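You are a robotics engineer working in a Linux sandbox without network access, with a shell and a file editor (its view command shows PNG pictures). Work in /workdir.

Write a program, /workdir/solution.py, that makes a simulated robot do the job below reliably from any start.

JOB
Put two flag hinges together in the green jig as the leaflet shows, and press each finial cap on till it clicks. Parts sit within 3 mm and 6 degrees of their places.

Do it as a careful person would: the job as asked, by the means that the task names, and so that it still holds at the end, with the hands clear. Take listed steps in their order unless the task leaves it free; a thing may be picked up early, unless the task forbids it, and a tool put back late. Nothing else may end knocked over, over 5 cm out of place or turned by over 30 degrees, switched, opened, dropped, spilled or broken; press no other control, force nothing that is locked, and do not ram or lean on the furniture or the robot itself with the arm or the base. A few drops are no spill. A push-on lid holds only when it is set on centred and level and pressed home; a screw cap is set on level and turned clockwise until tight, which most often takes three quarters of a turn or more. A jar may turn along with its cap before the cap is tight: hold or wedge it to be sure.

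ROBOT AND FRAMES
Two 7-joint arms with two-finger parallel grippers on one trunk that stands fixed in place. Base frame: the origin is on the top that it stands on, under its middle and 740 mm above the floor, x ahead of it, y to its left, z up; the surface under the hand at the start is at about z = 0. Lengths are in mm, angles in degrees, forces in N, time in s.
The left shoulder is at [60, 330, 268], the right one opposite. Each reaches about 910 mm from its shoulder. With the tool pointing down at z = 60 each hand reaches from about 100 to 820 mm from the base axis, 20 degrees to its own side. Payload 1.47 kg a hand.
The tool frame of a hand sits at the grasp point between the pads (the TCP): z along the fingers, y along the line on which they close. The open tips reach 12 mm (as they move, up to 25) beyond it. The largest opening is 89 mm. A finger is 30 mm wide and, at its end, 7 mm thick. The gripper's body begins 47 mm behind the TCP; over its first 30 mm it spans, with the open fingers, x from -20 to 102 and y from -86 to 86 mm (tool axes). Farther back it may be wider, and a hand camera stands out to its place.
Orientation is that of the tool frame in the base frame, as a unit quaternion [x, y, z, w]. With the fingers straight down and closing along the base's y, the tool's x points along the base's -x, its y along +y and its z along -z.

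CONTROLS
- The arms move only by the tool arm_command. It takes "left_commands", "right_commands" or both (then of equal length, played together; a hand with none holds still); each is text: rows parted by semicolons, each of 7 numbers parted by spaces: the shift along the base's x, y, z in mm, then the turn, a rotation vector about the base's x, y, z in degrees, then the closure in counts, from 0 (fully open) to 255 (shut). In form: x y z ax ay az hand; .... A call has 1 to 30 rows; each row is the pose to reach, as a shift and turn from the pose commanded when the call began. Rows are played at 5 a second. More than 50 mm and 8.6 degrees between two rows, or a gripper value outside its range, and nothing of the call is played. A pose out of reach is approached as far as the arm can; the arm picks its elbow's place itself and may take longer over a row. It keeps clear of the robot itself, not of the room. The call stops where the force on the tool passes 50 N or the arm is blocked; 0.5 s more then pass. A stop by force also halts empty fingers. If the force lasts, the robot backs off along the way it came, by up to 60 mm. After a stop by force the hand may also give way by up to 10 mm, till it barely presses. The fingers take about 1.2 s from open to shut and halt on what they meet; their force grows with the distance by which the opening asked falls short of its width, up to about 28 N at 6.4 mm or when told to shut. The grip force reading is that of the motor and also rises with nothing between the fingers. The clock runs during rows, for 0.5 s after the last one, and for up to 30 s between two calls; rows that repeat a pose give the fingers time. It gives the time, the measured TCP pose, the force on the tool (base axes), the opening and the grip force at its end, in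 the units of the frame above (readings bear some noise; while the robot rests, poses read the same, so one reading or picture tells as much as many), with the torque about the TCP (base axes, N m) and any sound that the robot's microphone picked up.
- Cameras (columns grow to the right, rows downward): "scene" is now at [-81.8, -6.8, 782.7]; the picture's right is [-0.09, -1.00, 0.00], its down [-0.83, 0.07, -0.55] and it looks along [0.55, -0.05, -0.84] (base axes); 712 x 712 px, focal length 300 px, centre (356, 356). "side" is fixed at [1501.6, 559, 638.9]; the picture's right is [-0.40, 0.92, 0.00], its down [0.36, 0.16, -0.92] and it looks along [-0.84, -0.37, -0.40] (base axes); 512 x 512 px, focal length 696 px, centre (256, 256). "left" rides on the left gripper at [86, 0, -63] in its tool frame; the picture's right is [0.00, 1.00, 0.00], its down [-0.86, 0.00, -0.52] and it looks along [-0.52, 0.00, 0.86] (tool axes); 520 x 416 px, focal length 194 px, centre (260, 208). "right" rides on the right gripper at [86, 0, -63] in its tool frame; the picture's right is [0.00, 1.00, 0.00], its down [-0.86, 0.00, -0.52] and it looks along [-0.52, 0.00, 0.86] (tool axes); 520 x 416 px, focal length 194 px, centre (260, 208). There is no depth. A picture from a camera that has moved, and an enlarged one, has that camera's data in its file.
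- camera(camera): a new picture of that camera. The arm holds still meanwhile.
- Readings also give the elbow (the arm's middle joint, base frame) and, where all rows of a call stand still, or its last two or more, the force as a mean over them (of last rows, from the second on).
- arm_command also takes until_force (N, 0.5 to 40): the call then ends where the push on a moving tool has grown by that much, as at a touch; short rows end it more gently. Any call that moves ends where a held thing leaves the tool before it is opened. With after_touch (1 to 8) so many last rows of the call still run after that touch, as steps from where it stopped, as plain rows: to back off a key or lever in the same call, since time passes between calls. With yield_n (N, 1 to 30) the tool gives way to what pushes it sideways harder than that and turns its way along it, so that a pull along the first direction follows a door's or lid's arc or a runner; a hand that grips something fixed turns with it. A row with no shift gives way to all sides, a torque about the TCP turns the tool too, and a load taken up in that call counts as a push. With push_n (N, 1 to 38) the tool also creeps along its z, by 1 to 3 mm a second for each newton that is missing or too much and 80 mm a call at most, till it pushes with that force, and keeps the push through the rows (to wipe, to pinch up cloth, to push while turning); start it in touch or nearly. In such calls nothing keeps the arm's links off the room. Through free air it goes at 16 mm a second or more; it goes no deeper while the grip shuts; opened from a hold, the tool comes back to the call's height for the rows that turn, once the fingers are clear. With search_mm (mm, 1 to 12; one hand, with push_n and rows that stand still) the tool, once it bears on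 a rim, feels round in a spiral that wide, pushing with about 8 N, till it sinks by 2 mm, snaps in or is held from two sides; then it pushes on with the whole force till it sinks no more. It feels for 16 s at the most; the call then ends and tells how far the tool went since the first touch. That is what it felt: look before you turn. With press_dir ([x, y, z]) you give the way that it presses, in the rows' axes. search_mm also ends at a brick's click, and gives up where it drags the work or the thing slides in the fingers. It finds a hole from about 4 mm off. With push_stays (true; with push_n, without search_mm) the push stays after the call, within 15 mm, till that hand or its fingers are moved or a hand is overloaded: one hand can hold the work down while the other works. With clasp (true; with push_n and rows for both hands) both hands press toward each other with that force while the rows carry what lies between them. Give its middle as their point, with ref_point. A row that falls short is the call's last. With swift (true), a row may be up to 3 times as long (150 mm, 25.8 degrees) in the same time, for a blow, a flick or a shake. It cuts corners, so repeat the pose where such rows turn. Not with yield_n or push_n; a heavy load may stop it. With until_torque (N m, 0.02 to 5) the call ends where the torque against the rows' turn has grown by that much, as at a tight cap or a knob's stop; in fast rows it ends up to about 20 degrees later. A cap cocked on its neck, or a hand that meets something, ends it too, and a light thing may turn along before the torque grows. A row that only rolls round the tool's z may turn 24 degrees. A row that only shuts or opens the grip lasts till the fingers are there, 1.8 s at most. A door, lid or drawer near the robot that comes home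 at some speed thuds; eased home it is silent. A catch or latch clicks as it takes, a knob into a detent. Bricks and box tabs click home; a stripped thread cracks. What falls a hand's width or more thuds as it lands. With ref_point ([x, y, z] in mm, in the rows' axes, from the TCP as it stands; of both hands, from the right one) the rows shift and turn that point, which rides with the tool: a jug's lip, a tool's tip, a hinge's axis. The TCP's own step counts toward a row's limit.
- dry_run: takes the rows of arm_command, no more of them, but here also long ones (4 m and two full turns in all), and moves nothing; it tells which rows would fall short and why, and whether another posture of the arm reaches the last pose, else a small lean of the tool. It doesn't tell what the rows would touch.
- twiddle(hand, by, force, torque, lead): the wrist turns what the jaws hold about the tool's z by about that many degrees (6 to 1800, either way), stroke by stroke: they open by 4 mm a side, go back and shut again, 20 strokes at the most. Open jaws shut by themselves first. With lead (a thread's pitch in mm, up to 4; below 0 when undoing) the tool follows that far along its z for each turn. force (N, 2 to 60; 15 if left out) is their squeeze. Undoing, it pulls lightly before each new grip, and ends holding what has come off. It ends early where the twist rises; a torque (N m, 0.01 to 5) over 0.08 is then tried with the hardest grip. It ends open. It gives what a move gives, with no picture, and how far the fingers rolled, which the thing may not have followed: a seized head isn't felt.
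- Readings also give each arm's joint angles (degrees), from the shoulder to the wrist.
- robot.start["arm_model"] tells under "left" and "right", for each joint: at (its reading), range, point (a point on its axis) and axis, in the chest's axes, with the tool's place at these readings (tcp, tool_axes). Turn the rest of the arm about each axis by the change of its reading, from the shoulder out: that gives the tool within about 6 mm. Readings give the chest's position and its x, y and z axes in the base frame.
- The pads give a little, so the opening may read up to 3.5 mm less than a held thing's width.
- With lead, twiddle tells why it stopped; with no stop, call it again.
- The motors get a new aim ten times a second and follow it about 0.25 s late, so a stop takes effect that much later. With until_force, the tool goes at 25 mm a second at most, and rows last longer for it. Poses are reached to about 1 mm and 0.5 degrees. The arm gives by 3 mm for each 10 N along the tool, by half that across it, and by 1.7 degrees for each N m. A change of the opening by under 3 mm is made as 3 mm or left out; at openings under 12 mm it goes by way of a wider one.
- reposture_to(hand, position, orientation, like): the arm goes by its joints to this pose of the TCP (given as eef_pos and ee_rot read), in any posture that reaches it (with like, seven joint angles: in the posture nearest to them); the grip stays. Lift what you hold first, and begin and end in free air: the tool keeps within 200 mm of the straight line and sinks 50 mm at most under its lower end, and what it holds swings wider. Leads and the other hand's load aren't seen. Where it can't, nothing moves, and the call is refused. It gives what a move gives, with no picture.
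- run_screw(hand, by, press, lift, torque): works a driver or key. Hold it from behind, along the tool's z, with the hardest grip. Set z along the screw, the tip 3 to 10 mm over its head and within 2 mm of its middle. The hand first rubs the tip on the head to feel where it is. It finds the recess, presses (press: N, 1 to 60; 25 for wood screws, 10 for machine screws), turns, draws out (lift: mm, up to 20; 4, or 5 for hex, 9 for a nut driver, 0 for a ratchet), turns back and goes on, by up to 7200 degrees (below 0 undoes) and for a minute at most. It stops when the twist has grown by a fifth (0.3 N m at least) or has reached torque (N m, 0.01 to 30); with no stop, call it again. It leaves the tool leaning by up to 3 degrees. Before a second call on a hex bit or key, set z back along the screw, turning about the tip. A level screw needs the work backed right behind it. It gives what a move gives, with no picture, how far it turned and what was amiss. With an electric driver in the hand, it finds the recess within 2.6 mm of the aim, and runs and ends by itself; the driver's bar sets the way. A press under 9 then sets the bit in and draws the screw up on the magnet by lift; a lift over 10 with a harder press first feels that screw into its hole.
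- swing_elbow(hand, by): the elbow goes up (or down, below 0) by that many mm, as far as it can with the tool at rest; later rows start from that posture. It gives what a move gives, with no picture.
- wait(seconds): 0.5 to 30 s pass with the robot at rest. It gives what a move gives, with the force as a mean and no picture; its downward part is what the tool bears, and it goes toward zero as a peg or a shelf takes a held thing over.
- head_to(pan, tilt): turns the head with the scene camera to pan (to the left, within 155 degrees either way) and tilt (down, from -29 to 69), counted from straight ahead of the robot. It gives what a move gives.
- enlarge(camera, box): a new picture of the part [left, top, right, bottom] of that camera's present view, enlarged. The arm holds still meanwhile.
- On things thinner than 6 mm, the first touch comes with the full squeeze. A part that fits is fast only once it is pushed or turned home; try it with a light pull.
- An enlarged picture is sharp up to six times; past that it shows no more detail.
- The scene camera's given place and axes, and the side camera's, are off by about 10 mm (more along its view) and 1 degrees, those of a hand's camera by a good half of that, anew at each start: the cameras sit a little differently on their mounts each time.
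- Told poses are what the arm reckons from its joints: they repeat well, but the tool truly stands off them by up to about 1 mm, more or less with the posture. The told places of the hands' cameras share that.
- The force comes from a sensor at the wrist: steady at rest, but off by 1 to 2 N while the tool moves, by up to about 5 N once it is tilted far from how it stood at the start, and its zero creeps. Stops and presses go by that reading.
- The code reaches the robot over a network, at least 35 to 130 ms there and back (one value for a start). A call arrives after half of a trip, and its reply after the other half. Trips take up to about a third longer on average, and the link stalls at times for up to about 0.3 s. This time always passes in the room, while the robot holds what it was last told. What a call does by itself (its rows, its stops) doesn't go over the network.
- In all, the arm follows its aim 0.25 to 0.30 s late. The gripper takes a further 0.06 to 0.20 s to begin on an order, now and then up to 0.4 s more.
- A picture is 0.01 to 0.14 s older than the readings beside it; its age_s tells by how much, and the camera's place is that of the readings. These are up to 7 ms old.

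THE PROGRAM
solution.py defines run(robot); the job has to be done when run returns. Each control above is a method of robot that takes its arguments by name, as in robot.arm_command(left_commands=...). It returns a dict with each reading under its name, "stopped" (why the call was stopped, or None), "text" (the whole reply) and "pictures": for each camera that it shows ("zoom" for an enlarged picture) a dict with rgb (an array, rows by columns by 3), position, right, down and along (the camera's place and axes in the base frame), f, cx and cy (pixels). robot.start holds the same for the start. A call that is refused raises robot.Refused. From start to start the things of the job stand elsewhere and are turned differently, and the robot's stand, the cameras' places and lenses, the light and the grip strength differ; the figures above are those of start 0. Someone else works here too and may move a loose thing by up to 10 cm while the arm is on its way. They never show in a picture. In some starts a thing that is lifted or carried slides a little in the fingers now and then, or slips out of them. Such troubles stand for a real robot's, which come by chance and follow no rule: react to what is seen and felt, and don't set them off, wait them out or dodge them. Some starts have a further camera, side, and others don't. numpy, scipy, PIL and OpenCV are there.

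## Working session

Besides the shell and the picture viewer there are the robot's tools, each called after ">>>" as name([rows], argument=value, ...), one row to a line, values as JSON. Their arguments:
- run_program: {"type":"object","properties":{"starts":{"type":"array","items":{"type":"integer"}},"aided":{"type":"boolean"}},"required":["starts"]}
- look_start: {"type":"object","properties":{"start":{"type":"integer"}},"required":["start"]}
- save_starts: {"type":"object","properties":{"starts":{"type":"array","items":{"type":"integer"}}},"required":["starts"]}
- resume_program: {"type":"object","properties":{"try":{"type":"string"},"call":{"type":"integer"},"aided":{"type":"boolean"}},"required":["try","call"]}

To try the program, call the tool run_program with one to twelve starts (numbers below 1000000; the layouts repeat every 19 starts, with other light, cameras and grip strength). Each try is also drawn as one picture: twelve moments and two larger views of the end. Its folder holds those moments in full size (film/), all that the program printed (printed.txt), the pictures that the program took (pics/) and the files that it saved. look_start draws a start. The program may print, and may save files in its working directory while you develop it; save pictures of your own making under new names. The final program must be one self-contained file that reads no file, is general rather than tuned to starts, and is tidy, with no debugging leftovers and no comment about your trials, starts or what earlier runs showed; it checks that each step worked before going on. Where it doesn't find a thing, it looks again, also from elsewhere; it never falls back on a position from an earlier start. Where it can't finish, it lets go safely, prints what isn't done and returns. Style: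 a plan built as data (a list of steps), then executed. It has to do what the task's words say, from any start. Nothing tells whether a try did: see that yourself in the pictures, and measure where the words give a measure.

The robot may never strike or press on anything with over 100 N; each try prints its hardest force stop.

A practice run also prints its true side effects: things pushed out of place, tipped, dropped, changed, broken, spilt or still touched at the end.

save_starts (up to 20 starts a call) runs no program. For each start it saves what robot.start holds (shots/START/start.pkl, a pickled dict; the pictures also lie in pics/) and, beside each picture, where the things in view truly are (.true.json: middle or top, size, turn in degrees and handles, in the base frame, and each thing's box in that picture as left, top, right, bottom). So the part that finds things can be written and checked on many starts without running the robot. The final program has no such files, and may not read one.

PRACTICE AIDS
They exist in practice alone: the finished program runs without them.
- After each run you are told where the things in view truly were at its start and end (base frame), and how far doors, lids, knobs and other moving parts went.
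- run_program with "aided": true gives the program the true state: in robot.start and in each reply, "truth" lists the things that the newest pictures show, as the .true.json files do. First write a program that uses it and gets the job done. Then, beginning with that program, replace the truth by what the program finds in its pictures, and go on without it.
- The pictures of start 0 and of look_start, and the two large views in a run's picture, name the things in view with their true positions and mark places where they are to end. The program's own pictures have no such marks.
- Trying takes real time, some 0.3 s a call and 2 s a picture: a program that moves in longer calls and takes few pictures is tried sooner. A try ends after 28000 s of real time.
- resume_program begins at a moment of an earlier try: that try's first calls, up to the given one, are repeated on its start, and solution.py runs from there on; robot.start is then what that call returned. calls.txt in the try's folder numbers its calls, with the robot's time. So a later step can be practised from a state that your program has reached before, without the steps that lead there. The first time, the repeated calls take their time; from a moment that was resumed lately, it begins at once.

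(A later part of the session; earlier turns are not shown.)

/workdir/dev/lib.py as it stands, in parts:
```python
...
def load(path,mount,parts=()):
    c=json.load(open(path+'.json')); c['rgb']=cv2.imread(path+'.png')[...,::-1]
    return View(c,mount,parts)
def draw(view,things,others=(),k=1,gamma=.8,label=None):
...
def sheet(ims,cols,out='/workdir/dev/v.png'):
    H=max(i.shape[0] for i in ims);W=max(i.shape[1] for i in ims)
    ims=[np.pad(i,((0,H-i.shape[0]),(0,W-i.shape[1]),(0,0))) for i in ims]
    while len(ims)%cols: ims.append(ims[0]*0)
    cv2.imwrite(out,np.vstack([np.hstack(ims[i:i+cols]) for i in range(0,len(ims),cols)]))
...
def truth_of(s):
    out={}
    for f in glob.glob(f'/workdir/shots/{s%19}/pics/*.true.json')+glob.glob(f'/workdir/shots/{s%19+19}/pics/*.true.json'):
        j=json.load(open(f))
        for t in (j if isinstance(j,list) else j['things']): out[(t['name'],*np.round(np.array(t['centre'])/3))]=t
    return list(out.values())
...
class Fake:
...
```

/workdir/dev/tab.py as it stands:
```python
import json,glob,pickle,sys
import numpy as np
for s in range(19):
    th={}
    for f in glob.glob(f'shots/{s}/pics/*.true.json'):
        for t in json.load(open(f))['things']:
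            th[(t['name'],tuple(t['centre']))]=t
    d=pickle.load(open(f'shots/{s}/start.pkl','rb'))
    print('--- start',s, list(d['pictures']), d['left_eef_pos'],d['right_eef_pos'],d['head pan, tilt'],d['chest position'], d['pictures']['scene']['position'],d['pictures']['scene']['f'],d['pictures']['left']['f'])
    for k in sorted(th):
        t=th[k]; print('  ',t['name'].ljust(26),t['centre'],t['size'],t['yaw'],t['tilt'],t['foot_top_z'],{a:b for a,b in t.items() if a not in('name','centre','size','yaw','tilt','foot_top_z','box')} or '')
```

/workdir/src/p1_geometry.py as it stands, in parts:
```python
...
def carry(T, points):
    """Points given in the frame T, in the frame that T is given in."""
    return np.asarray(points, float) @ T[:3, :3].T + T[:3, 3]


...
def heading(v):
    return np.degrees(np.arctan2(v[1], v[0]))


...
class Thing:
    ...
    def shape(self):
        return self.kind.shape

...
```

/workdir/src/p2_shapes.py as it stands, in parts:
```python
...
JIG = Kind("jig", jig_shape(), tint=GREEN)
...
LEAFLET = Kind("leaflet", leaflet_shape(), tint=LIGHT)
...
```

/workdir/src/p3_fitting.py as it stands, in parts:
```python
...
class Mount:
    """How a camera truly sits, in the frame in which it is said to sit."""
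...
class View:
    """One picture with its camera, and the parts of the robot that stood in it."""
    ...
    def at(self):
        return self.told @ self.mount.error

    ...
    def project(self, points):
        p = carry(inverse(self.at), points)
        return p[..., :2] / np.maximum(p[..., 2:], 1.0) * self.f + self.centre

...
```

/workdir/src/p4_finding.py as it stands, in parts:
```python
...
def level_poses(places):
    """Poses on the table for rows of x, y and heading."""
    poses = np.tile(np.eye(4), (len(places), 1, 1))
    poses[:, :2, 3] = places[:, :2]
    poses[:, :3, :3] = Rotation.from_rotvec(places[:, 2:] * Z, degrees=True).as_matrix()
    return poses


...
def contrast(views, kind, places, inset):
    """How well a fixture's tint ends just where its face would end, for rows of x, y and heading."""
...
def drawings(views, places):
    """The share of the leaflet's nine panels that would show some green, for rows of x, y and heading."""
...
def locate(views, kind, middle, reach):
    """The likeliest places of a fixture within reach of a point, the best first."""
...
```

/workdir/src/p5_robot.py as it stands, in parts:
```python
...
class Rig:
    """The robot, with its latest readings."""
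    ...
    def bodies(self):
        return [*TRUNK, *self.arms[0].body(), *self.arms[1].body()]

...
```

```bash
cd /workdir && cat src/p5_robot.py src/p6_motion.py dev/build.sh dev/rec.py dev/t_survey.py
```

```text
# ---------------------------------------------------------------- the robot

WIDEST = 88.9
LINK_RADIUS = 48.0
HAND_CAMERA = np.array([86.0, 0.0, -63.0])


class Trouble(Exception):
    """A step did not work out."""


class Chain:
    """The kinematics of one arm, for many postures at a time."""

    def __init__(self, start, side):
        model, origin, axes = start["arm_model"][side], start["chest position"], np.array(start["chest axes"])
        self.zero = np.array(model["at"], float)
        self.points = np.array(model["point"]) @ axes + origin
        self.axes = unit(np.array(model["axis"]) @ axes)
        self.crosses = [np.cross(np.eye(3), axis) for axis in self.axes]
        tool_axes = np.array(model["tool_axes"]) @ axes
        self.tool = frame(np.array(model["tcp"]) @ axes + origin, tool_axes[2], tool_axes[0])
        self.shoulder = self.points[1]
        low, high = np.array(model["range"], float).T
        self.low, self.high = low + [10, 10, 10, 43, 10, 10, 14], high - [10, 10, 10, 14, 10, 25, 14]

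    def forward(self, joints):
        """The tool's poses, and a point on each joint's axis and its direction."""
        angles = np.radians(joints - self.zero)[:, :, None, None]
        turned, moved = np.tile(np.eye(3), (len(joints), 1, 1)), np.zeros((len(joints), 3))
        points, axes = [], []
        for j, cross in enumerate(self.crosses):
            points.append(turned @ self.points[j] + moved)
            axes.append(turned @ self.axes[j])
            turned = turned @ (np.eye(3) + np.sin(angles[:, j]) * cross + (1 - np.cos(angles[:, j])) * (cross @ cross))
            moved = points[-1] - turned @ self.points[j]
        poses = np.tile(np.eye(4), (len(joints), 1, 1))
        poses[:, :3, :3], poses[:, :3, 3] = turned, moved
        return poses @ self.tool, np.stack(points, 1), np.stack(axes, 1)

    def solve(self, poses, seeds):
        """Postures near the seeds for these poses, and which of them get there."""
        joints = np.array(seeds, float)
        ease = np.array([1, 1, 0.1, 1, 1, 1, 1])
        open_ = np.arange(len(joints))
        for _ in range(40):
            at, points, axes = self.forward(joints[open_])
            spin = Rotation.from_matrix(poses[open_, :3, :3] @ at[:, :3, :3].transpose(0, 2, 1)).as_rotvec()
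            error = np.hstack([(poses[open_, :3, 3] - at[:, :3, 3]) / 300, spin])
            slopes = np.concatenate([np.cross(axes, at[:, None, :3, 3] - points) / 300, axes], 2) * ease[:, None]
            system = slopes.transpose(0, 2, 1) @ slopes + 1e-3 * np.eye(6)
            step = np.degrees(slopes @ np.linalg.solve(system, error[..., None]))[..., 0] * ease
            moved = joints[open_] + step * 20 / np.maximum(np.abs(step).max(1, keepdims=True), 20)
            moved[:, 6] = (moved[:, 6] + 180) % 360 - 180
            moved[:, :6] = np.clip(moved[:, :6], self.low[:6], self.high[:6])
            joints[open_] = moved
            open_ = open_[np.abs(error).max(1) > 1e-3]
            if not len(open_):
                break
        reached = (joints[:, 6] > self.low[6]) & (joints[:, 6] < self.high[6])
        reached[open_] = False
        return joints, reached

    def seeds(self, poses, swing=0.0):
        """Postures that face these poses with the elbow up, swung aside by some degrees."""
        seeds = np.tile([0, 0, swing, 110, 0, 70, 0.0], (len(poses), 1))
        seeds[:, 0] = heading((poses[:, :3, 3] - self.shoulder).T) * self.axes[0, 2] - swing
        return seeds

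    def spine(self, joints):
        """Points along the middle of the links' housings, from the shoulder to the flange."""
        tool, points, axes = self.forward(joints)
        _, shoulder, upper, elbow, _, wrist, _ = points.transpose(1, 0, 2)
        across = axes.transpose(1, 0, 2) * self.axes[0, 2]
        up, back = unit(upper - shoulder), -tool[:, :3, 2]
        fore = axes[:, 4] * np.sign(((elbow - wrist) * axes[:, 4]).sum(1, keepdims=True))
        return np.array([
            shoulder + 70 * across[1], shoulder + 70 * across[1] + 120 * up, shoulder + 160 * up, shoulder + 270 * up,
            elbow + 15 * across[3], elbow - 75 * across[3], wrist + 260 * fore - 70 * across[3], wrist + 235 * fore,
            wrist + 110 * fore, wrist + 65 * fore + 38 * across[5], wrist + 38 * across[5], wrist - 22 * across[5],
            tool[:, :3, 3] + 250 * back, tool[:, :3, 3] + 170 * back])


class Arm:
    """One arm with its gripper and camera."""

    def __init__(self, rig, side):
        self.rig, self.side = rig, side
        self.chain = Chain(rig.robot.start, side)
        self.mount = Mount()
        self.closure = 0
        self.load = None        # the part in its fingers, in the tool frame

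    def reading(self, name):
        return np.array(self.rig.readings[f"{self.side}_{name}"], float)

    @property
    def at(self):
        return pose(self.reading("eef_pos"), Rotation.from_quat(self.reading("ee_rot")).as_matrix())

    @property
    def joints(self):
        return self.reading("joint angles")

    @property
    def gap(self):
        return float(self.reading("finger_gap"))

    def body(self):
        """The arm as it stands, from the shoulder out to the fingers."""
        spine, links = self.chain.spine(self.joints[None])[:, 0], Shape(1)
        for a, b in zip(spine, spine[1:]):
            beyond = 0.6 * LINK_RADIUS * unit(b - a)
            links.rod(a - beyond, b + beyond, LINK_RADIUS)
        return [obstacle(links), obstacle(gripper_shape(round(self.gap)), self.at),
                obstacle(fingers_shape(self.gap), self.at)]

    def play(self, poses, **options):
        """Moves through the poses; tells why it stopped early, if it did."""
        for first in range(0, len(poses), 30):
            start = poses[first - 1] if first else self.at
            rows = [(*(p[:3, 3] - start[:3, 3]), *rotation_vector(start, p)) for p in poses[first:first + 30]]
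            text = "; ".join(" ".join(f"{v:.2f}" for v in row) + f" {self.closure}" for row in rows)
            stopped = self.rig.call("arm_command", **{f"{self.side}_commands": text}, **options)
            if stopped:
                return stopped
        return None

    def line(self, target, step=25.0, **options):
        """Moves straight to a pose, by step mm a row."""
        return self.play(between(self.at, target, step), **options)

    def set_gap(self, gap):
        self.closure = int(np.clip(round(255 * (1 - gap / WIDEST)), 0, 255))
        return self.play([self.at])

    def swing(self, joints, target):
        """Goes by the joints to a pose."""
        return self.rig.call("reposture_to", hand=self.side, position=target[:3, 3].tolist(), like=joints.tolist(),
                             orientation=Rotation.from_matrix(target[:3, :3]).as_quat().tolist())

    def view(self, point=None, radius=None):
        """A picture from the hand's camera: all of it, or enlarged to so many mm round a point."""
        if point is None:
            picture = self.rig.robot.camera(camera=self.side)["pictures"][self.side]
        else:
            whole = View(self.rig.robot.start["pictures"][self.side], self.mount)
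            whole.told = self.at @ inverse(self.rig.first_poses[self.side]) @ whole.told
            half = whole.size / 2 * np.clip(2 * radius * whole.scale(point) / whole.size[1], 1 / 6, 1)
            middle = np.clip(whole.project(point), half, whole.size - half)
            box = np.round([*(middle - half), *(middle + half)]).astype(int).tolist()
            picture = self.rig.robot.enlarge(camera=self.side, box=box)["pictures"]["zoom"]
        return View(picture, self.mount, self.rig.bodies())


class Rig:
    """The robot, with its latest readings."""

    def __init__(self, robot):
        self.robot = robot
        self.readings = dict(robot.start)
        self.arms = [Arm(self, "left"), Arm(self, "right")]
        self.first_poses = {arm.side: arm.at for arm in self.arms}

    def call(self, control, **arguments):
        try:
            self.readings.update(getattr(self.robot, control)(**arguments))
        except self.robot.Refused as refusal:
            return f"refused: {refusal}"
        return self.readings["stopped"]

    def other(self, arm):
        return self.arms[arm is self.arms[0]]

    def bodies(self):
        return [*TRUNK, *self.arms[0].body(), *self.arms[1].body()]

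    def scene(self):
        return View(self.robot.camera(camera="scene")["pictures"]["scene"], Mount(), self.bodies())


# ---------------------------------------------------------------- moving clear of things

SPARE = 22.0            # the room that a hand keeps on its way through the air
HIGH = 400.0            # a TCP height at which the hand clears all that stands on the table


@lru_cache(maxsize=64)
def hand_cloud(gap):
    return Cloud(*hand_points(gap))


def hand_points(gap):
    return (fingers_shape(gap).skin(5), 0.0), (gripper_shape(gap).skin(10), 4.0)


class Mover:
    """Finds postures and ways that keep an arm clear of the things on the bench, and goes them."""

    def __init__(self, rig, bench):
        self.rig, self.bench = rig, bench
        self.working = list(rig.arms)                           # the arms that are not parked
        self.parked = {arm: arm.body() for arm in rig.arms}     # each arm where it rests
        self.shoulders = [obstacle(Shape(1).tube(118, -55, 60).tube(70, -110, 0), pose(arm.chain.shoulder))
                          for arm in rig.arms]

    def obstacles(self, arm):
        """All that is in this arm's way while the other one is parked."""
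        return [*TRUNK, HEAD, *self.parked[self.rig.other(arm)], *self.bench.things]

    def hand_room(self, arm, cloud, poses, enough):
        return cloud.room(np.asarray(poses), [*self.shoulders, *self.obstacles(arm)], enough)

    def link_room(self, arm, joints):
        """The room round beads all along the arm, for each posture."""
        spine = arm.chain.spine(joints)
        beads = np.concatenate([spine[:1], *(spine[:-1] + np.diff(spine, axis=0) * k / 3 for k in (1, 2, 3))])
        return np.minimum(clearance(beads, self.obstacles(arm), 100), 100).T - LINK_RADIUS

    def postures(self, arm, poses, costs):
        """Those poses that the arm can take, the cheapest first: pose, joints and cost."""
        if not len(poses):
            return
        for swings in ((0,), (-45, 45), (-85, 85)):
            every = np.concatenate([poses] * len(swings))
            joints, reached = arm.chain.solve(every, np.concatenate([arm.chain.seeds(poses, s) for s in swings]))
            if not reached.any():
                continue
            every, joints = every[reached], joints[reached]
            room = self.link_room(arm, joints).min(1)
            margin = np.minimum(joints - arm.chain.low, arm.chain.high - joints).min(1)
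            total = (np.tile(costs, len(swings))[reached] + np.abs(joints - arm.joints).max(1) / 120
                     + np.abs(joints[:, 2]) / 30 + np.maximum(15 - margin, 0) / 8 + np.maximum(35 - room, 0) / 10)
            for i in np.argsort(total):
                if room[i] > 14:
                    yield every[i], joints[i], total[i]

    def follow(self, arm, poses, joints):
        """The postures for poses near one that the arm takes with these joints; None if one is out of reach."""
        found, reached = arm.chain.solve(np.asarray(poses), np.tile(joints, (len(poses), 1)))
        good = reached.all() and np.abs(found - joints).max() < 60 and self.link_room(arm, found).min() > 10
        return found if good else None

    def is_clear(self, arm, cloud, stops):
        """Whether the way by the joints through these postures is clear."""
        joints = np.concatenate([np.linspace(a, b, int((np.abs(b - a) / [2, 2, 2, 2, 4, 4, 6]).max()) + 2)
                                 for a, b in zip(stops, stops[1:])])
        room = self.link_room(arm, joints)
        if (room < np.minimum(np.minimum(room[0], room[-1]) - 2, SPARE)).any():
            return False
        poses = arm.chain.forward(joints)[0]
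        gone = np.cumsum(np.linalg.norm(np.diff(poses[:, :3, 3], axis=0, prepend=poses[:1, :3, 3]), axis=1))
        room = self.hand_room(arm, cloud, poses, SPARE + 10)
        first, last = (min(0.7 * end, end - 1) for end in room[[0, -1]])
        return (room >= np.minimum(np.minimum(first + 0.1 * gone, last + 0.1 * (gone[-1] - gone)), SPARE)).all()

    def raised(self, arm, joints, height):
        """A posture like this one with the hand at least so high, drawn in where it has to be."""
        at = arm.chain.forward(joints[None])[0][0]
        if at[2, 3] > height - 20:
            return []
        inward = unit((arm.chain.shoulder - at[:3, 3]) * [1, 1, 0])
        poses = np.array([pose((height - at[2, 3]) * Z + drawn * inward) @ at for drawn in (0, 50, -50, 120, -120)])
        found, reached = arm.chain.solve(poses, np.tile(joints, (len(poses), 1)))
        return list(found[reached][:1])

    @staticmethod
    def facing(arm, joints):
        return heading(arm.chain.forward(joints[None])[1][0, 5] - arm.chain.shoulder)

    @staticmethod
    def upright(arm, facing, roll):
        """The posture that faces this way with the hand high, drawn in and pointing down."""
        return np.array([np.clip(facing, -160, 160) * arm.chain.axes[0, 2], -34, 0, 111, 0, 103, roll])

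    def ways(self, arm, start, goal):
        """Ways from one posture to another, the lowest first."""
        for height in (0, 150, 200, 250, 320, 390, 460):
            up, down = self.raised(arm, start, height), self.raised(arm, goal, height)
            if up or down or not height:
                yield [start, *up, *down, goal]
        for first, last in itertools.product((0, 250, 400), repeat=2):
            up, down = self.raised(arm, start, first), self.raised(arm, goal, last)
            yield [start, *up, *(self.upright(arm, self.facing(arm, q), q[6]) for q in (start, goal)), *down, goal]

    def go(self, arm, target, joints):
        """Takes the hand through the air to a pose, in about this posture."""
        groups = list(hand_points(round(arm.gap)))
        if arm.load:
            groups.append((carry(arm.load.at, arm.load.shape.skin(8)), 0.0))
        cloud = Cloud(*groups)
        stops = next((way for way in self.ways(arm, arm.joints, joints) if self.is_clear(arm, cloud, way)), None)
        if stops is None:
            raise Trouble(f"the {arm.side} arm has no clear way")
        hops = [hop for a, b in zip(stops, stops[1:]) for hop in np.linspace(a, b, int(abs(b - a)[0] / 80) + 2)[1:]]
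        for hop in hops:
            stopped = arm.swing(hop, target if hop is hops[-1] else arm.chain.forward(hop[None])[0][0])
            if stopped:
                raise Trouble(f"the {arm.side} arm stopped on its way: {stopped}")

    def park(self, arm):
        """Rests an arm high up, turned as far to its own side as there is room."""
        if arm not in self.working:
            return
        needed = min(self.link_room(arm, arm.joints[None]).min(), SPARE)
        for facing in np.sign(arm.chain.shoulder[1]) * np.array([100, 75, 50, 30, 10, -10]):
            joints = self.upright(arm, facing, np.clip(arm.joints[6], -90, 90))
            with suppress(Trouble):
                if self.link_room(arm, joints[None]).min() >= needed:
                    self.go(arm, arm.chain.forward(joints[None])[0][0], joints)
                    break
        self.working.remove(arm)
        self.parked[arm] = arm.body()

    def travel(self, arm, target, joints):
        """Parks the other arm and takes this one to a pose."""
        self.park(self.rig.other(arm))
        self.working = [arm]
        self.go(arm, target, joints)

    def lookouts(self, arm, point, away, shun):
        """Poses from which the hand's camera sees a point from so far, with what each costs."""
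        sights = [(turn(Z, azimuth) @ turn(Y, lean))[:3, 2] for lean, count in ((0, 1), (18, 6), (34, 8), (50, 10))
                  for azimuth in np.arange(count) * 360 / count]
        poses, costs = [], []
        for sight in sights:
            eye = point + away * sight
            ring = point + 30 * sight + 25 * np.array([X, -X, Y, -Y, 0 * X])
            hidden = np.any([thing.hides(ring, eye) for thing in self.obstacles(arm)], 0).mean()
            stale = sum(angle_between(sight, old - point) < 20 for old in shun)
            for spin in range(0, 360, 45):
                poses.append(frame(eye, -sight, turn(Z, spin)[:3, 0]) @ turn(Y, 8) @ pose(-HAND_CAMERA))
                costs.append(angle_between(sight, Z) / 10 + 12 * hidden + 6 * stale)
        poses, costs = np.array(poses), np.array(costs)
        clear = self.hand_room(arm, hand_cloud(round(arm.gap)), poses, SPARE + 1) > SPARE
        return poses[clear], costs[clear] + 3 * (arm not in self.working)

    def face(self, point, away, shun=()):
        """Brings a hand's camera to bear on a point, if it can from elsewhere than the eyes to shun."""
        options = [(cost, arm, target, joints) for arm in self.rig.arms for target, joints, cost in
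                   itertools.islice(self.postures(arm, *self.lookouts(arm, point, away, shun)), 2)]
        for _, arm, target, joints in sorted(options, key=lambda option: option[0]):
            with suppress(Trouble):
                self.travel(arm, target, joints)
                return arm
        raise Trouble("no camera can be brought to bear on the place")
#!/bin/sh
# build.sh            -> final file;  build.sh dev/t_x.py -> with recorder and that main
cd /workdir
if [ -z "$1" ]; then cat src/p*.py > solution.py; else cat src/p*.py dev/rec.py "$@" > solution.py; fi
python3 -m py_compile solution.py && rm -rf __pycache__ && wc -l solution.py


# ---- development recorder
import pickle, time, contextlib, traceback
np.set_printoptions(precision=2, suppress=True, linewidth=170)
def six(T): return np.r_[T[:3,3],Rotation.from_matrix(T[:3,:3]).as_rotvec(degrees=True)]
class Recorder:
    def __init__(s, robot):
        s._r=robot; s.start=robot.start; s.Refused=robot.Refused; s.n=0; s.f=open('rec.pkl','wb'); s.c=open('cmds.txt','w')
        pickle.dump(robot.start,s.f); s.truth=None
    def __getattr__(s, name):
        def call(**kw):
            try: r=getattr(s._r,name)(**kw)
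            except s.Refused as e:
                pickle.dump((name,kw,str(e)),s.f); print('REFUSED',name,str(e)[:200]); raise
            s.n+=1
            if r.get('truth'): s.truth=r['truth']
            slim={**r,'pictures':{k:{**p,'rgb':cv2.imencode('.png',p['rgb'],[cv2.IMWRITE_PNG_COMPRESSION,1])[1]} for k,p in r.get('pictures',{}).items()}}
            pickle.dump((name,kw,slim),s.f); s.f.flush()
            h=kw.get('hand') or ('left' if 'left_commands' in kw else 'right' if 'right_commands' in kw else None)
            if h:
                rows=kw.get(h+'_commands','').split(';')
                extra=[l for l in r['text'].split('\n') if not l.startswith(('left','right','time_s','chest','head pan'))]
                print(s.n,r['time_s'],name[:4],h[0],len(rows),rows[-1],{k:v for k,v in kw.items() if k in('until_force','push_n','search_mm','yield_n')} or '','->',r[h+'_eef_pos'],'F',r[h+'_contact_force'],'gap',r[h+'_finger_gap'],r[h+'_gripper_force'],'dq %.0f'%np.abs(np.subtract(kw['like'],r[h+'_joint angles'])).max() if 'like' in kw else '',r['stopped'] or '',extra or '',file=s.c)
            else: print(s.n,name,kw,file=s.c)
            s.c.flush()
            return r
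        return call
def recorded(main):
    def run(robot):
        t=time.time()
        with contextlib.redirect_stdout(open('out.txt','w',buffering=1)):
            try: main(Recorder(robot))
            except Exception: print(traceback.format_exc())
            print('wall %.0f cpu %.0f'%(time.time()-t,time.process_time()))
    return run
class _B: things=[]
def main(robot):
    rig=Rig(robot); mv=Mover(rig,_B)
    for arm in rig.arms: arm.line(shift(z=HIGH-arm.at[2,3])@arm.at)
    for arm in rig.arms: mv.park(arm)
    v=rig.scene(); hsv=cv2.cvtColor(v.rgb,cv2.COLOR_RGB2HSV)
    n,l,st,c=cv2.connectedComponentsWithStats(cv2.inRange(hsv,(40,70,20),(85,255,255)))
    P=v.on_level(c,25); size=np.array([s[4]/v.scale(p)**2 for s,p in zip(st,P)])
    i=max(range(1,n),key=lambda i:size[i]*(np.linalg.norm(P[i])<800)); yy,xx=np.nonzero(l==i); Q=v.on_level(np.c_[xx,yy],20)
    ax=np.linalg.eigh(np.cov(Q[:,:2].T))[1][:,1]; J=pose(P[i]*[1,1,0])@turn(Z,heading(ax)); print('jig',six(J),size[i])
    for arm in rig.arms:
        for g in (22,WIDEST):
            arm.set_gap(g)
            for f in finger_frames(arm.gap): arm.view(carry(arm.at@f,(0,3,-20)),36)
    pts=[carry(J,(x,y,0)) for x in(-450,-225,0,225,450) for y in(-120,120)]
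    for p in sorted(pts,key=lambda p:p[1]):
        t=time.process_time()
        try: arm=mv.face(p,470)
        except Trouble as e: print(p,e); continue
        print(robot.n,p,arm.side,arm.at[:3,3],arm.joints,'cpu %.1f'%(time.process_time()-t))
        arm.view(); arm.view(p,180)
run=recorded(main)
```

```bash
cd /workdir && cat dev/lib.py dev/e_fix.py dev/mo.py; ls runs/009_start38 runs/009_start38/pics
```

```text
import glob,json,pickle,sys,os,time
for _f in sorted(glob.glob('/workdir/src/p*.py')): exec(compile(open(_f).read(),_f,'exec'))
np.set_printoptions(precision=2,suppress=True,linewidth=170)
def load(path,mount,parts=()):
    c=json.load(open(path+'.json')); c['rgb']=cv2.imread(path+'.png')[...,::-1]
    return View(c,mount,parts)
def draw(view,things,others=(),k=1,gamma=.8,label=None):
    im=cv2.resize(view.rgb[...,::-1],None,fx=k,fy=k,interpolation=cv2.INTER_CUBIC); im=(255*(im/255.)**gamma).astype(np.uint8)
    for t in things:
        P,px,n,w=view.outline(t,[*things,*others])
        if not len(px): continue
        m,tr=view.misfit(px,n,1.0)
        for p,a,b in zip(px,m,tr):
            q=((p+.5)*k-.5)
            cv2.circle(im,(int(q[0]*16),int(q[1]*16)),14,(0,255,0) if b>.5 and abs(a)<1 else (0,0,255),-1,cv2.LINE_AA,4)
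    if label: cv2.putText(im,label,(4,14),0,.5,(0,255,255),1)
    return im
def sheet(ims,cols,out='/workdir/dev/v.png'):
    H=max(i.shape[0] for i in ims);W=max(i.shape[1] for i in ims)
    ims=[np.pad(i,((0,H-i.shape[0]),(0,W-i.shape[1]),(0,0))) for i in ims]
    while len(ims)%cols: ims.append(ims[0]*0)
    cv2.imwrite(out,np.vstack([np.hstack(ims[i:i+cols]) for i in range(0,len(ims),cols)]))
def six(T): return np.r_[T[:3,3],Rotation.from_matrix(T[:3,:3]).as_rotvec(degrees=True)]
def fitdims(views,thing,build,dims,free,blur=1.0,others=()):
    "one Gauss-Newton step on the named dimensions"
    A=[];B=[];W=[]
    sh=build(**dims); sh2=[build(**{**dims,k:dims[k]+1e-4}) for k in free]
    for v in views:
        eye=carry(inverse(thing.at),v.eye)
        P,T,seen=sh.edges(eye); P=carry(thing.at,P);T=T@thing.at[:3,:3].T
        seen&=v.sees(P,others)
        if not seen.any(): continue
        px=v.project(P[seen]); n=unit(v.project(P[seen]+.1*T[seen])-px)[:,::-1]*[1,-1]
        m,tr=v.misfit(px,n,blur)
        A.append(np.stack([((v.project(carry(thing.at,s.edges(eye)[0][seen]))-px)*n).sum(1)/1e-4 for s in sh2],1));B.append(m);W.append(tr)
    A,B,W=map(np.concatenate,(A,B,W))
    d=np.linalg.solve((A.T*W)@A+np.eye(len(free))*1.,(A.T*W)@B)
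    for k,x in zip(free,d): dims[k]+=x
    thing.shape=build(**dims)
    return np.sqrt((W*B*B).sum()/W.sum())
def show(d): print({k:round(float(v),2) for k,v in d.items()})
def truth_of(s):
    out={}
    for f in glob.glob(f'/workdir/shots/{s%19}/pics/*.true.json')+glob.glob(f'/workdir/shots/{s%19+19}/pics/*.true.json'):
        j=json.load(open(f))
        for t in (j if isinstance(j,list) else j['things']): out[(t['name'],*np.round(np.array(t['centre'])/3))]=t
    return list(out.values())
def records(d):
    f=open(d+'/rec.pkl','rb'); start=pickle.load(f); R=[]
    while True:
        try: R.append(pickle.load(f))
        except EOFError: return start,R
def unslim(r): return {**r,'pictures':{k:{**p,'rgb':cv2.imdecode(p['rgb'],1)} for k,p in r.get('pictures',{}).items()}}
class Fake:
    class Refused(Exception): pass
    def __init__(s,start): s.start=start
def views_of(d,want=None):
    "rig and {call number: View (with .arm,.tool,.gap,.truth,.joints)}"
    start,R=records(d); rig=Rig(Fake(start)); V={}; n=0
    for name,kw,r in R:
        if isinstance(r,str): continue
        n+=1
        if name in('camera','enlarge'):
            if want is not None and n not in want: continue
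            arm={a.side:a for a in rig.arms}.get(kw['camera'])
            v=View(list(unslim(r)['pictures'].values())[0],arm.mount if arm else Mount(),rig.bodies() if arm else ())
            v.arm=arm; v.truth=r.get('truth'); v.n=n; v.whole=name=='camera'
            if arm: v.tool=arm.at; v.gap=arm.gap; v.joints=arm.joints
            V[n]=v
        else: rig.readings.update(r)
    return rig,V
def rundir(s): return sorted(glob.glob(f'/workdir/runs/*_start{s}'))[-1]
def calib(V,rig):
    for arm in rig.arms:
        vs=[v for v in V.values() if v.arm is arm and not v.whole][:4]; fr={}
        for v in vs: v.told=inverse(v.tool)@v.told; v.robot_parts=[]
        for bl in((8,6,4,3),(2,1.5),(1,1)):
            for g in (vs[0].gap,vs[2].gap):
                fit([v for v in vs if v.gap==g],{obstacle(fingers_shape(g)):FIXED},mounts={arm.mount:(.3,.3,.3,.2,.2,.2) if bl[0]<3 else (4,4,4,1,1,1)},blurs=bl)
        for v in vs: del V[v.n]
def true_things(V):
    T={}
    for v in V.values():
        for t in v.truth or (): T[(t['name'],*np.round(np.array(t['centre'])/4))]=t
    return list(T.values())
exec(open('/workdir/dev/lib.py').read())
for s in range(39):
    st=pickle.load(open(f'/workdir/shots/{s}/start.pkl','rb')); rig=Rig(Fake(st)); t0=time.time()
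    V=[View(st['pictures'][c],Mount(),rig.bodies()) for c in('scene','left','right')]
    J=locate(V,JIG,np.array([250,0]),600); L=locate(V,LEAFLET,J[0].middle,520)
    t=[t for t in truth_of(s) if 'hinge pair' in t['name']][0]
    nxt=lambda A:max([a.score for a in A if distance(a.at,A[0].at)>60]+[0])
    print(s,'jig',J[0].at[:2,3].round(),'%.2f %.2f'%(J[0].score,nxt(J)),'leaflet',(L[0].at[:2,3]-t['centre'][:2]).round(),round((heading(L[0].at[:,0])-t['yaw']+180)%360-180),'%.2f %.2f'%(L[0].score,nxt(L)),'%.1fs'%(time.time()-t0))
#!/usr/bin/env python3
# usage: mo.py out cols size files...
import cv2,numpy as np,sys,os
out,cols,size=sys.argv[1],int(sys.argv[2]),int(sys.argv[3]);ims=[]
for f in sys.argv[4:]:
    im=cv2.imread(f);k=size/max(im.shape[:2]);im=cv2.resize(im,None,fx=k,fy=k,interpolation=cv2.INTER_AREA if k<1 else cv2.INTER_CUBIC)
    g=float(os.environ.get('G',1)); im=(255*(im/255.)**g).astype(np.uint8)
    cv2.putText(im,os.path.basename(f)[:-4],(4,14),0,.5,(0,255,255),1);ims.append(im)
H=max(i.shape[0] for i in ims);W=max(i.shape[1] for i in ims)
ims=[np.pad(i,((0,H-i.shape[0]),(0,W-i.shape[1]),(0,0))) for i in ims]
while len(ims)%cols: ims.append(ims[0]*0)
cv2.imwrite(out,np.vstack([np.hstack(ims[i:i+cols]) for i in range(0,len(ims),cols)]))
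runs/009_start38:
calls.txt
cmds.txt
film
film.png
out.txt
pics
printed.txt
rec.pkl
solution.py

runs/009_start38/pics:
000_left.json
000_left.png
000_right.json
000_right.png
000_scene.json
000_scene.png
000_side.json
000_side.png
011_scene.json
011_scene.png
013_zoom.json
013_zoom.png
014_zoom.json
014_zoom.png
016_zoom.json
016_zoom.png
017_zoom.json
017_zoom.png
020_zoom.json
020_zoom.png
021_zoom.json
021_zoom.png
023_zoom.json
023_zoom.png
024_zoom.json
024_zoom.png
028_right.json
028_right.png
029_zoom.json
029_zoom.png
032_right.json
032_right.png
033_zoom.json
033_zoom.png
035_right.json
035_right.png
036_zoom.json
036_zoom.png
038_right.json
038_right.png
039_zoom.json
039_zoom.png
042_right.json
042_right.png
043_zoom.json
043_zoom.png
045_right.json
045_right.png
046_zoom.json
046_zoom.png
048_right.json
048_right.png
049_zoom.json
049_zoom.png
052_right.json
052_right.png
053_zoom.json
053_zoom.png
055_right.json
055_right.png
056_zoom.json
056_zoom.png
061_right.json
061_right.png
062_zoom.json
062_zoom.png
```

```bash
cd /workdir && G=0.8 python3 dev/mo.py dev/v.png 3 520 runs/009_start38/pics/011_scene.png runs/009_start38/pics/0{42_right,43_zoom,46_zoom,49_zoom,53_zoom}.png; python3 dev/tab.py 2>/dev/null | head -24
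```

```text
--- start 0 ['scene', 'right', 'left', 'side'] [353.6, 168.7, 340.2] [377.4, -104.5, 321.3] [-5.0, 56.8] [0.2, -0.1, 267.9] [-81.8  -6.8 782.7] 299.9 193.6
   black finial cap           [257.0, -93.0, 9.0] [18.0, 18.0, 28.0] -39.0 91 [0.0, 18.0] 
   black finial cap           [377.0, 122.0, 9.0] [18.0, 18.0, 28.0] 154.0 91 [-2.0, 20.0] 
   brass washer               [138.0, 130.0, 28.0] [22.0, 22.0, 4.0] -165.0 0 [26.0, 30.0] 
   brass washer               [185.0, 143.0, 28.0] [22.0, 22.0, 4.0] -165.0 0 [26.0, 30.0] 
   flag hinge pair leaflet    [587.0, -265.0, 133.0] [420.0, 193.0, 265.0] -169.0 0 [0.0, 265.0] 
   flag leaf                  [524.0, -72.0, 20.0] [65.0, 18.0, 40.0] 121.0 0 [0.0, 40.0] 
   flag leaf                  [656.0, 60.0, 27.0] [65.0, 18.0, 40.0] -14.0 14 [-1.0, 54.0] 
   flag leaf                  [682.0, -26.0, 32.0] [65.0, 18.0, 40.0] 124.0 0 [12.0, 52.0] 
   flag leaf                  [769.0, -13.0, 32.0] [65.0, 18.0, 40.0] -130.0 0 [12.0, 52.0] 
   headed hinge pin           [235.0, 156.0, 60.0] [18.0, 18.0, 111.0] -165.0 0 [4.0, 115.0] 
   headed hinge pin           [283.0, 168.0, 60.0] [18.0, 18.0, 111.0] -165.0 0 [4.0, 115.0] 
   red thrust ring            [387.0, -71.0, 4.0] [22.0, 22.0, 8.0] 33.0 0 [0.0, 8.0] 
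   red thrust ring            [512.0, -117.0, 11.0] [22.0, 22.0, 8.0] 130.0 90 [0.0, 22.0] 
   wooden pin board           [222.0, 116.0, 17.0] [200.0, 140.0, 33.0] -165.0 0 [0.0, 33.0] 
--- start 1 ['scene', 'right', 'left', 'side'] [351.5, 453.7, 334.6] [462.7, -16.9, 327.3] [15.4, 56.0] [-0.3, -0.1, 268.0] [-83.3  21.1 783.9] 276.3 193.6
   black finial cap           [585.0, 192.0, 9.0] [18.0, 18.0, 28.0] 97.0 91 [-2.0, 19.0] 
   black finial cap           [690.0, 346.0, 25.0] [18.0, 18.0, 28.0] 159.0 91 [16.0, 34.0] 
   brass washer               [713.0, 309.0, 28.0] [22.0, 22.0, 4.0] 6.0 0 [26.0, 30.0] 
   brass washer               [761.0, 314.0, 28.0] [22.0, 22.0, 4.0] 6.0 0 [26.0, 30.0] 
   flag hinge pair leaflet    [349.0, 420.0, 133.0] [420.0, 193.0, 265.0] 46.0 0 [0.0, 265.0] 
   flag leaf                  [125.0, -70.0, 20.0] [65.0, 18.0, 40.0] 176.0 0 [0.0, 40.0] 
   flag leaf                  [167.0, 87.0, 29.0] [65.0, 18.0, 40.0] -43.0 19 [-1.0, 59.0] 
   flag leaf                  [190.0, -128.0, 20.0] [65.0, 18.0, 40.0] 162.0 0 [0.0, 40.0] 
```

View /workdir/dev/v.png

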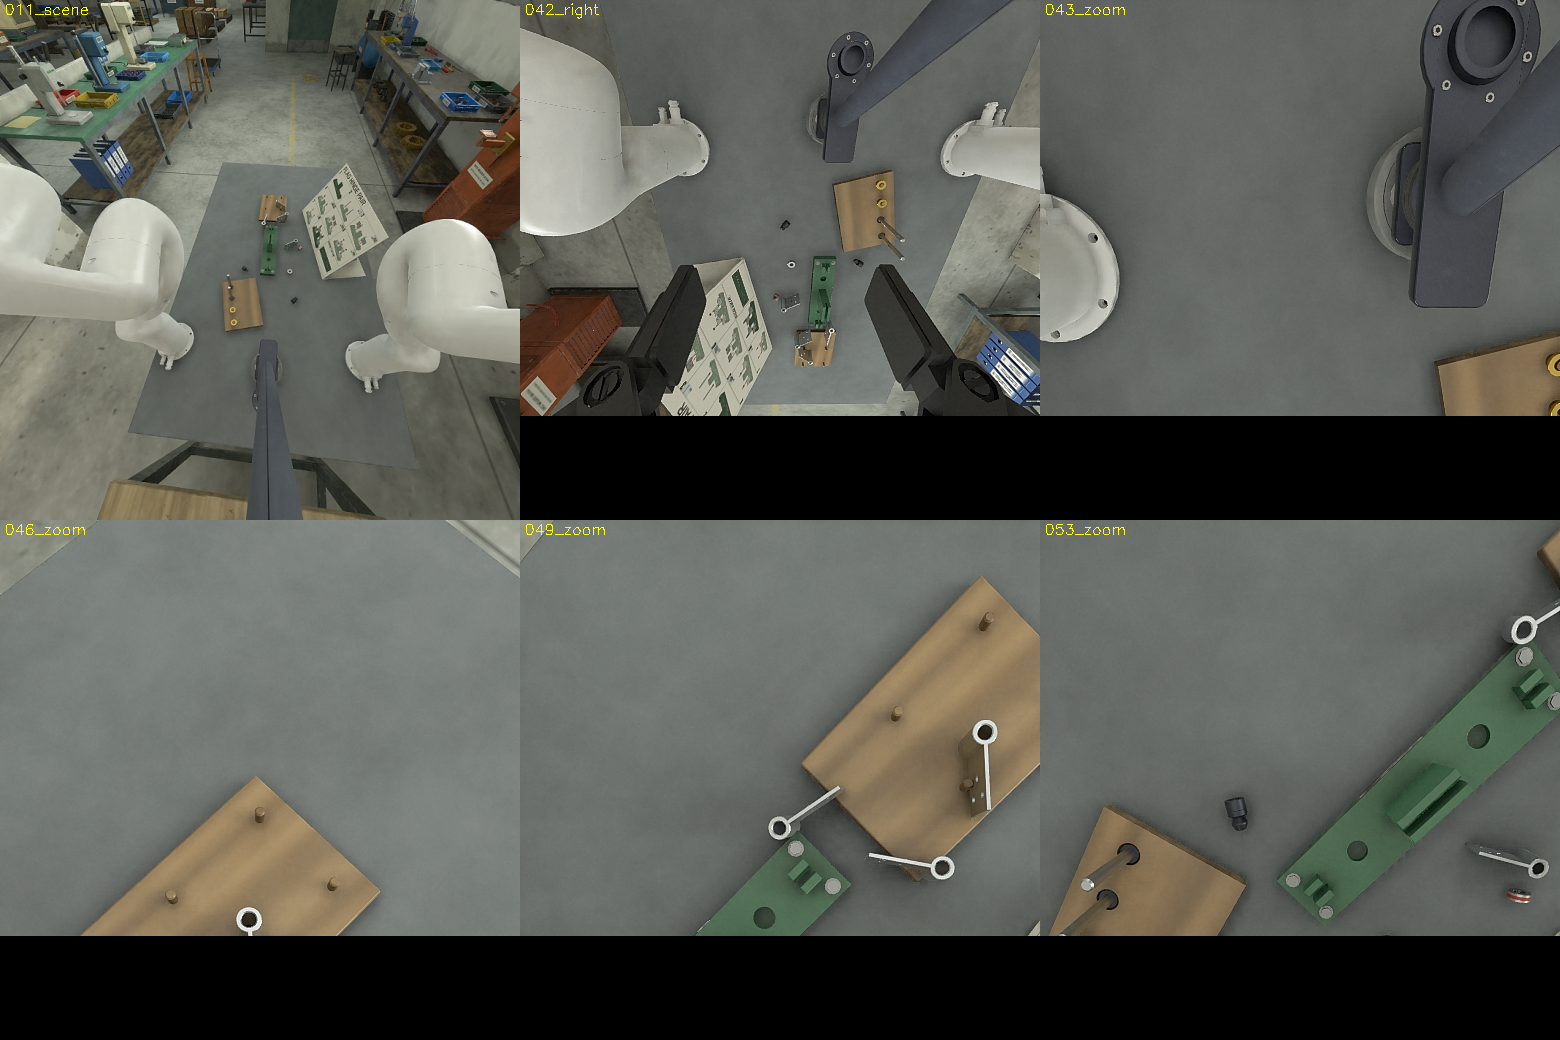

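```bash
cd /workdir && cat > dev/e_fix2.py <<'E'
exec(open('/workdir/dev/lib.py').read())
ims=[]
for s in map(int,sys.argv[1:]):
    st=pickle.load(open(f'/workdir/shots/{s}/start.pkl','rb')); rig=Rig(Fake(st)); t0=time.time()
    V=[View(st['pictures'][c],Mount(),rig.bodies()) for c in('scene','left','right')]
    J=locate(V,JIG,np.array([250,0]),600); L=locate(V,LEAFLET,J[0].middle,520)
    for v in V:
        im=draw(v,[L[0]]); im[~v.free]//=2
        ims.append(cv2.resize(im,None,fx=330/im.shape[0],fy=330/im.shape[0],interpolation=cv2.INTER_AREA))
sheet(ims,3)
E
python3 dev/e_fix2.py 1 7 13 36
```

```text
(no output)
```

View /workdir/dev/v.png

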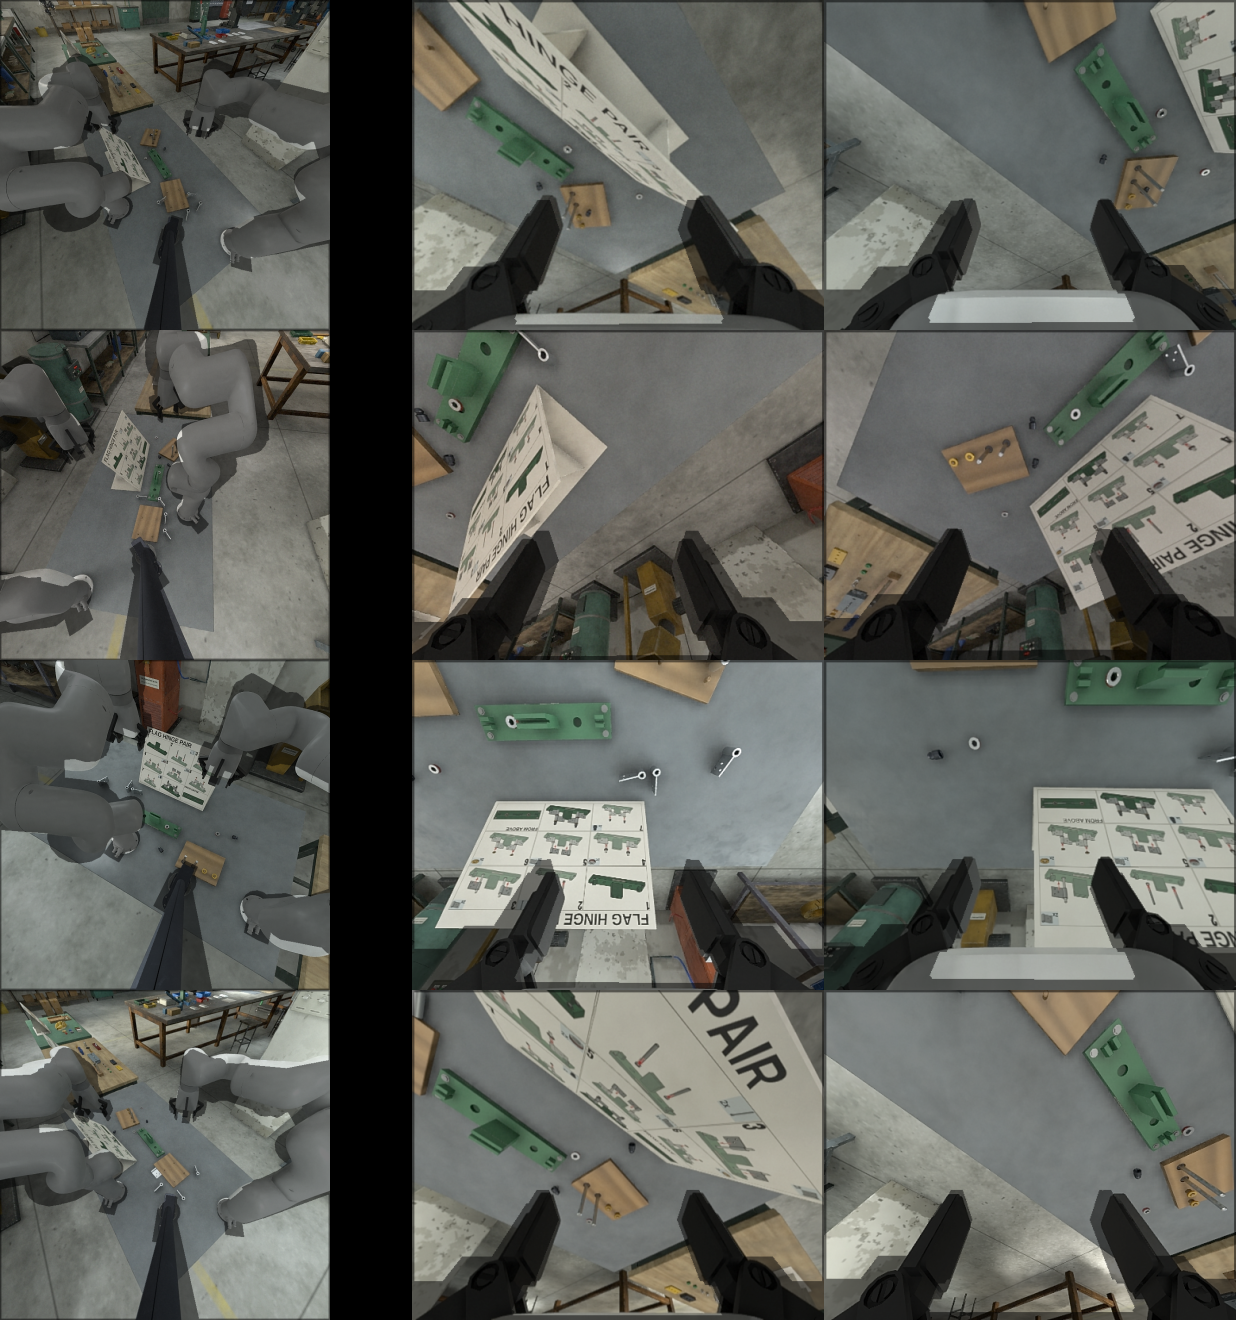

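```bash
cd /workdir && cat > dev/e_fix2.py <<'E'
exec(open('/workdir/dev/lib.py').read())
ims=[]
def quad(im,v,at,col):
    f=LEAFLET.shape.solids[0]; c=carry(at@f.at,f.half*[(1,1,1),(1,-1,1),(-1,-1,1),(-1,1,1)])
    for a,b in zip(c,np.roll(c,1,0)):
        P=np.linspace(a,b,20); P=P[(P-v.eye)@v.at[:3,2]>20]
        if len(P): cv2.polylines(im,[v.project(P).astype(np.int32)],False,col,2)
for s in map(int,sys.argv[1:]):
    st=pickle.load(open(f'/workdir/shots/{s}/start.pkl','rb')); rig=Rig(Fake(st)); t0=time.time()
    V=[View(st['pictures'][c],Mount(),rig.bodies()) for c in('scene','left','right')]
    J=locate(V,JIG,np.array([250,0]),600); L=locate(V,LEAFLET,J[0].middle,520)
    t=[t for t in truth_of(s) if 'hinge pair' in t['name']][0]
    tp=np.array([[*t['centre'][:2],t['yaw']]]); fp=np.array([[*L[0].at[:2,3],heading(L[0].at[:,0])]])
    print(s,t['size'],tp,fp,'true',[contrast(V,LEAFLET,tp,i)[0].round(2) for i in(6,12,22)],drawings(V,tp),'found',[contrast(V,LEAFLET,fp,i)[0].round(2) for i in(6,12,22)],drawings(V,fp))
    for v in V:
        im=draw(v,[]); im[~v.free]//=2; quad(im,v,L[0].at,(0,0,255)); quad(im,v,level_poses(tp)[0],(0,255,0))
        ims.append(cv2.resize(im,None,fx=260/im.shape[0],fy=260/im.shape[0],interpolation=cv2.INTER_AREA))
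sheet(ims,3)
E
python3 dev/e_fix2.py 1 7 13 36
```

```text
1 [420.0, 193.0, 265.0] [[349. 420.  46.]] [[306.   270.7  178.35]] true [np.float64(-0.03), np.float64(0.04), np.float64(0.06)] [0.56] found [np.float64(0.41), np.float64(0.39), np.float64(0.31)] [0.83]
7 [420.0, 193.0, 265.0] [[ 560. -245.  -42.]] [[ 487.5  -141.92   -7.95]] true [np.float64(0.2), np.float64(0.4), np.float64(0.64)] [1.] found [np.float64(0.39), np.float64(0.4), np.float64(0.53)] [0.89]
13 [420.0, 193.0, 265.0] [[507. 265. -91.]] [[528.25 270.5  -74.32]] true [np.float64(0.3), np.float64(0.51), np.float64(0.66)] [1.] found [np.float64(0.37), np.float64(0.57), np.float64(0.66)] [1.]
36 [420.0, 193.0, 265.0] [[331. 472.  52.]] [[295.5  503.    31.95]] true [np.float64(0.3), np.float64(0.48), np.float64(0.56)] [1.] found [np.float64(0.41), np.float64(0.45), np.float64(0.6)] [1.]
```

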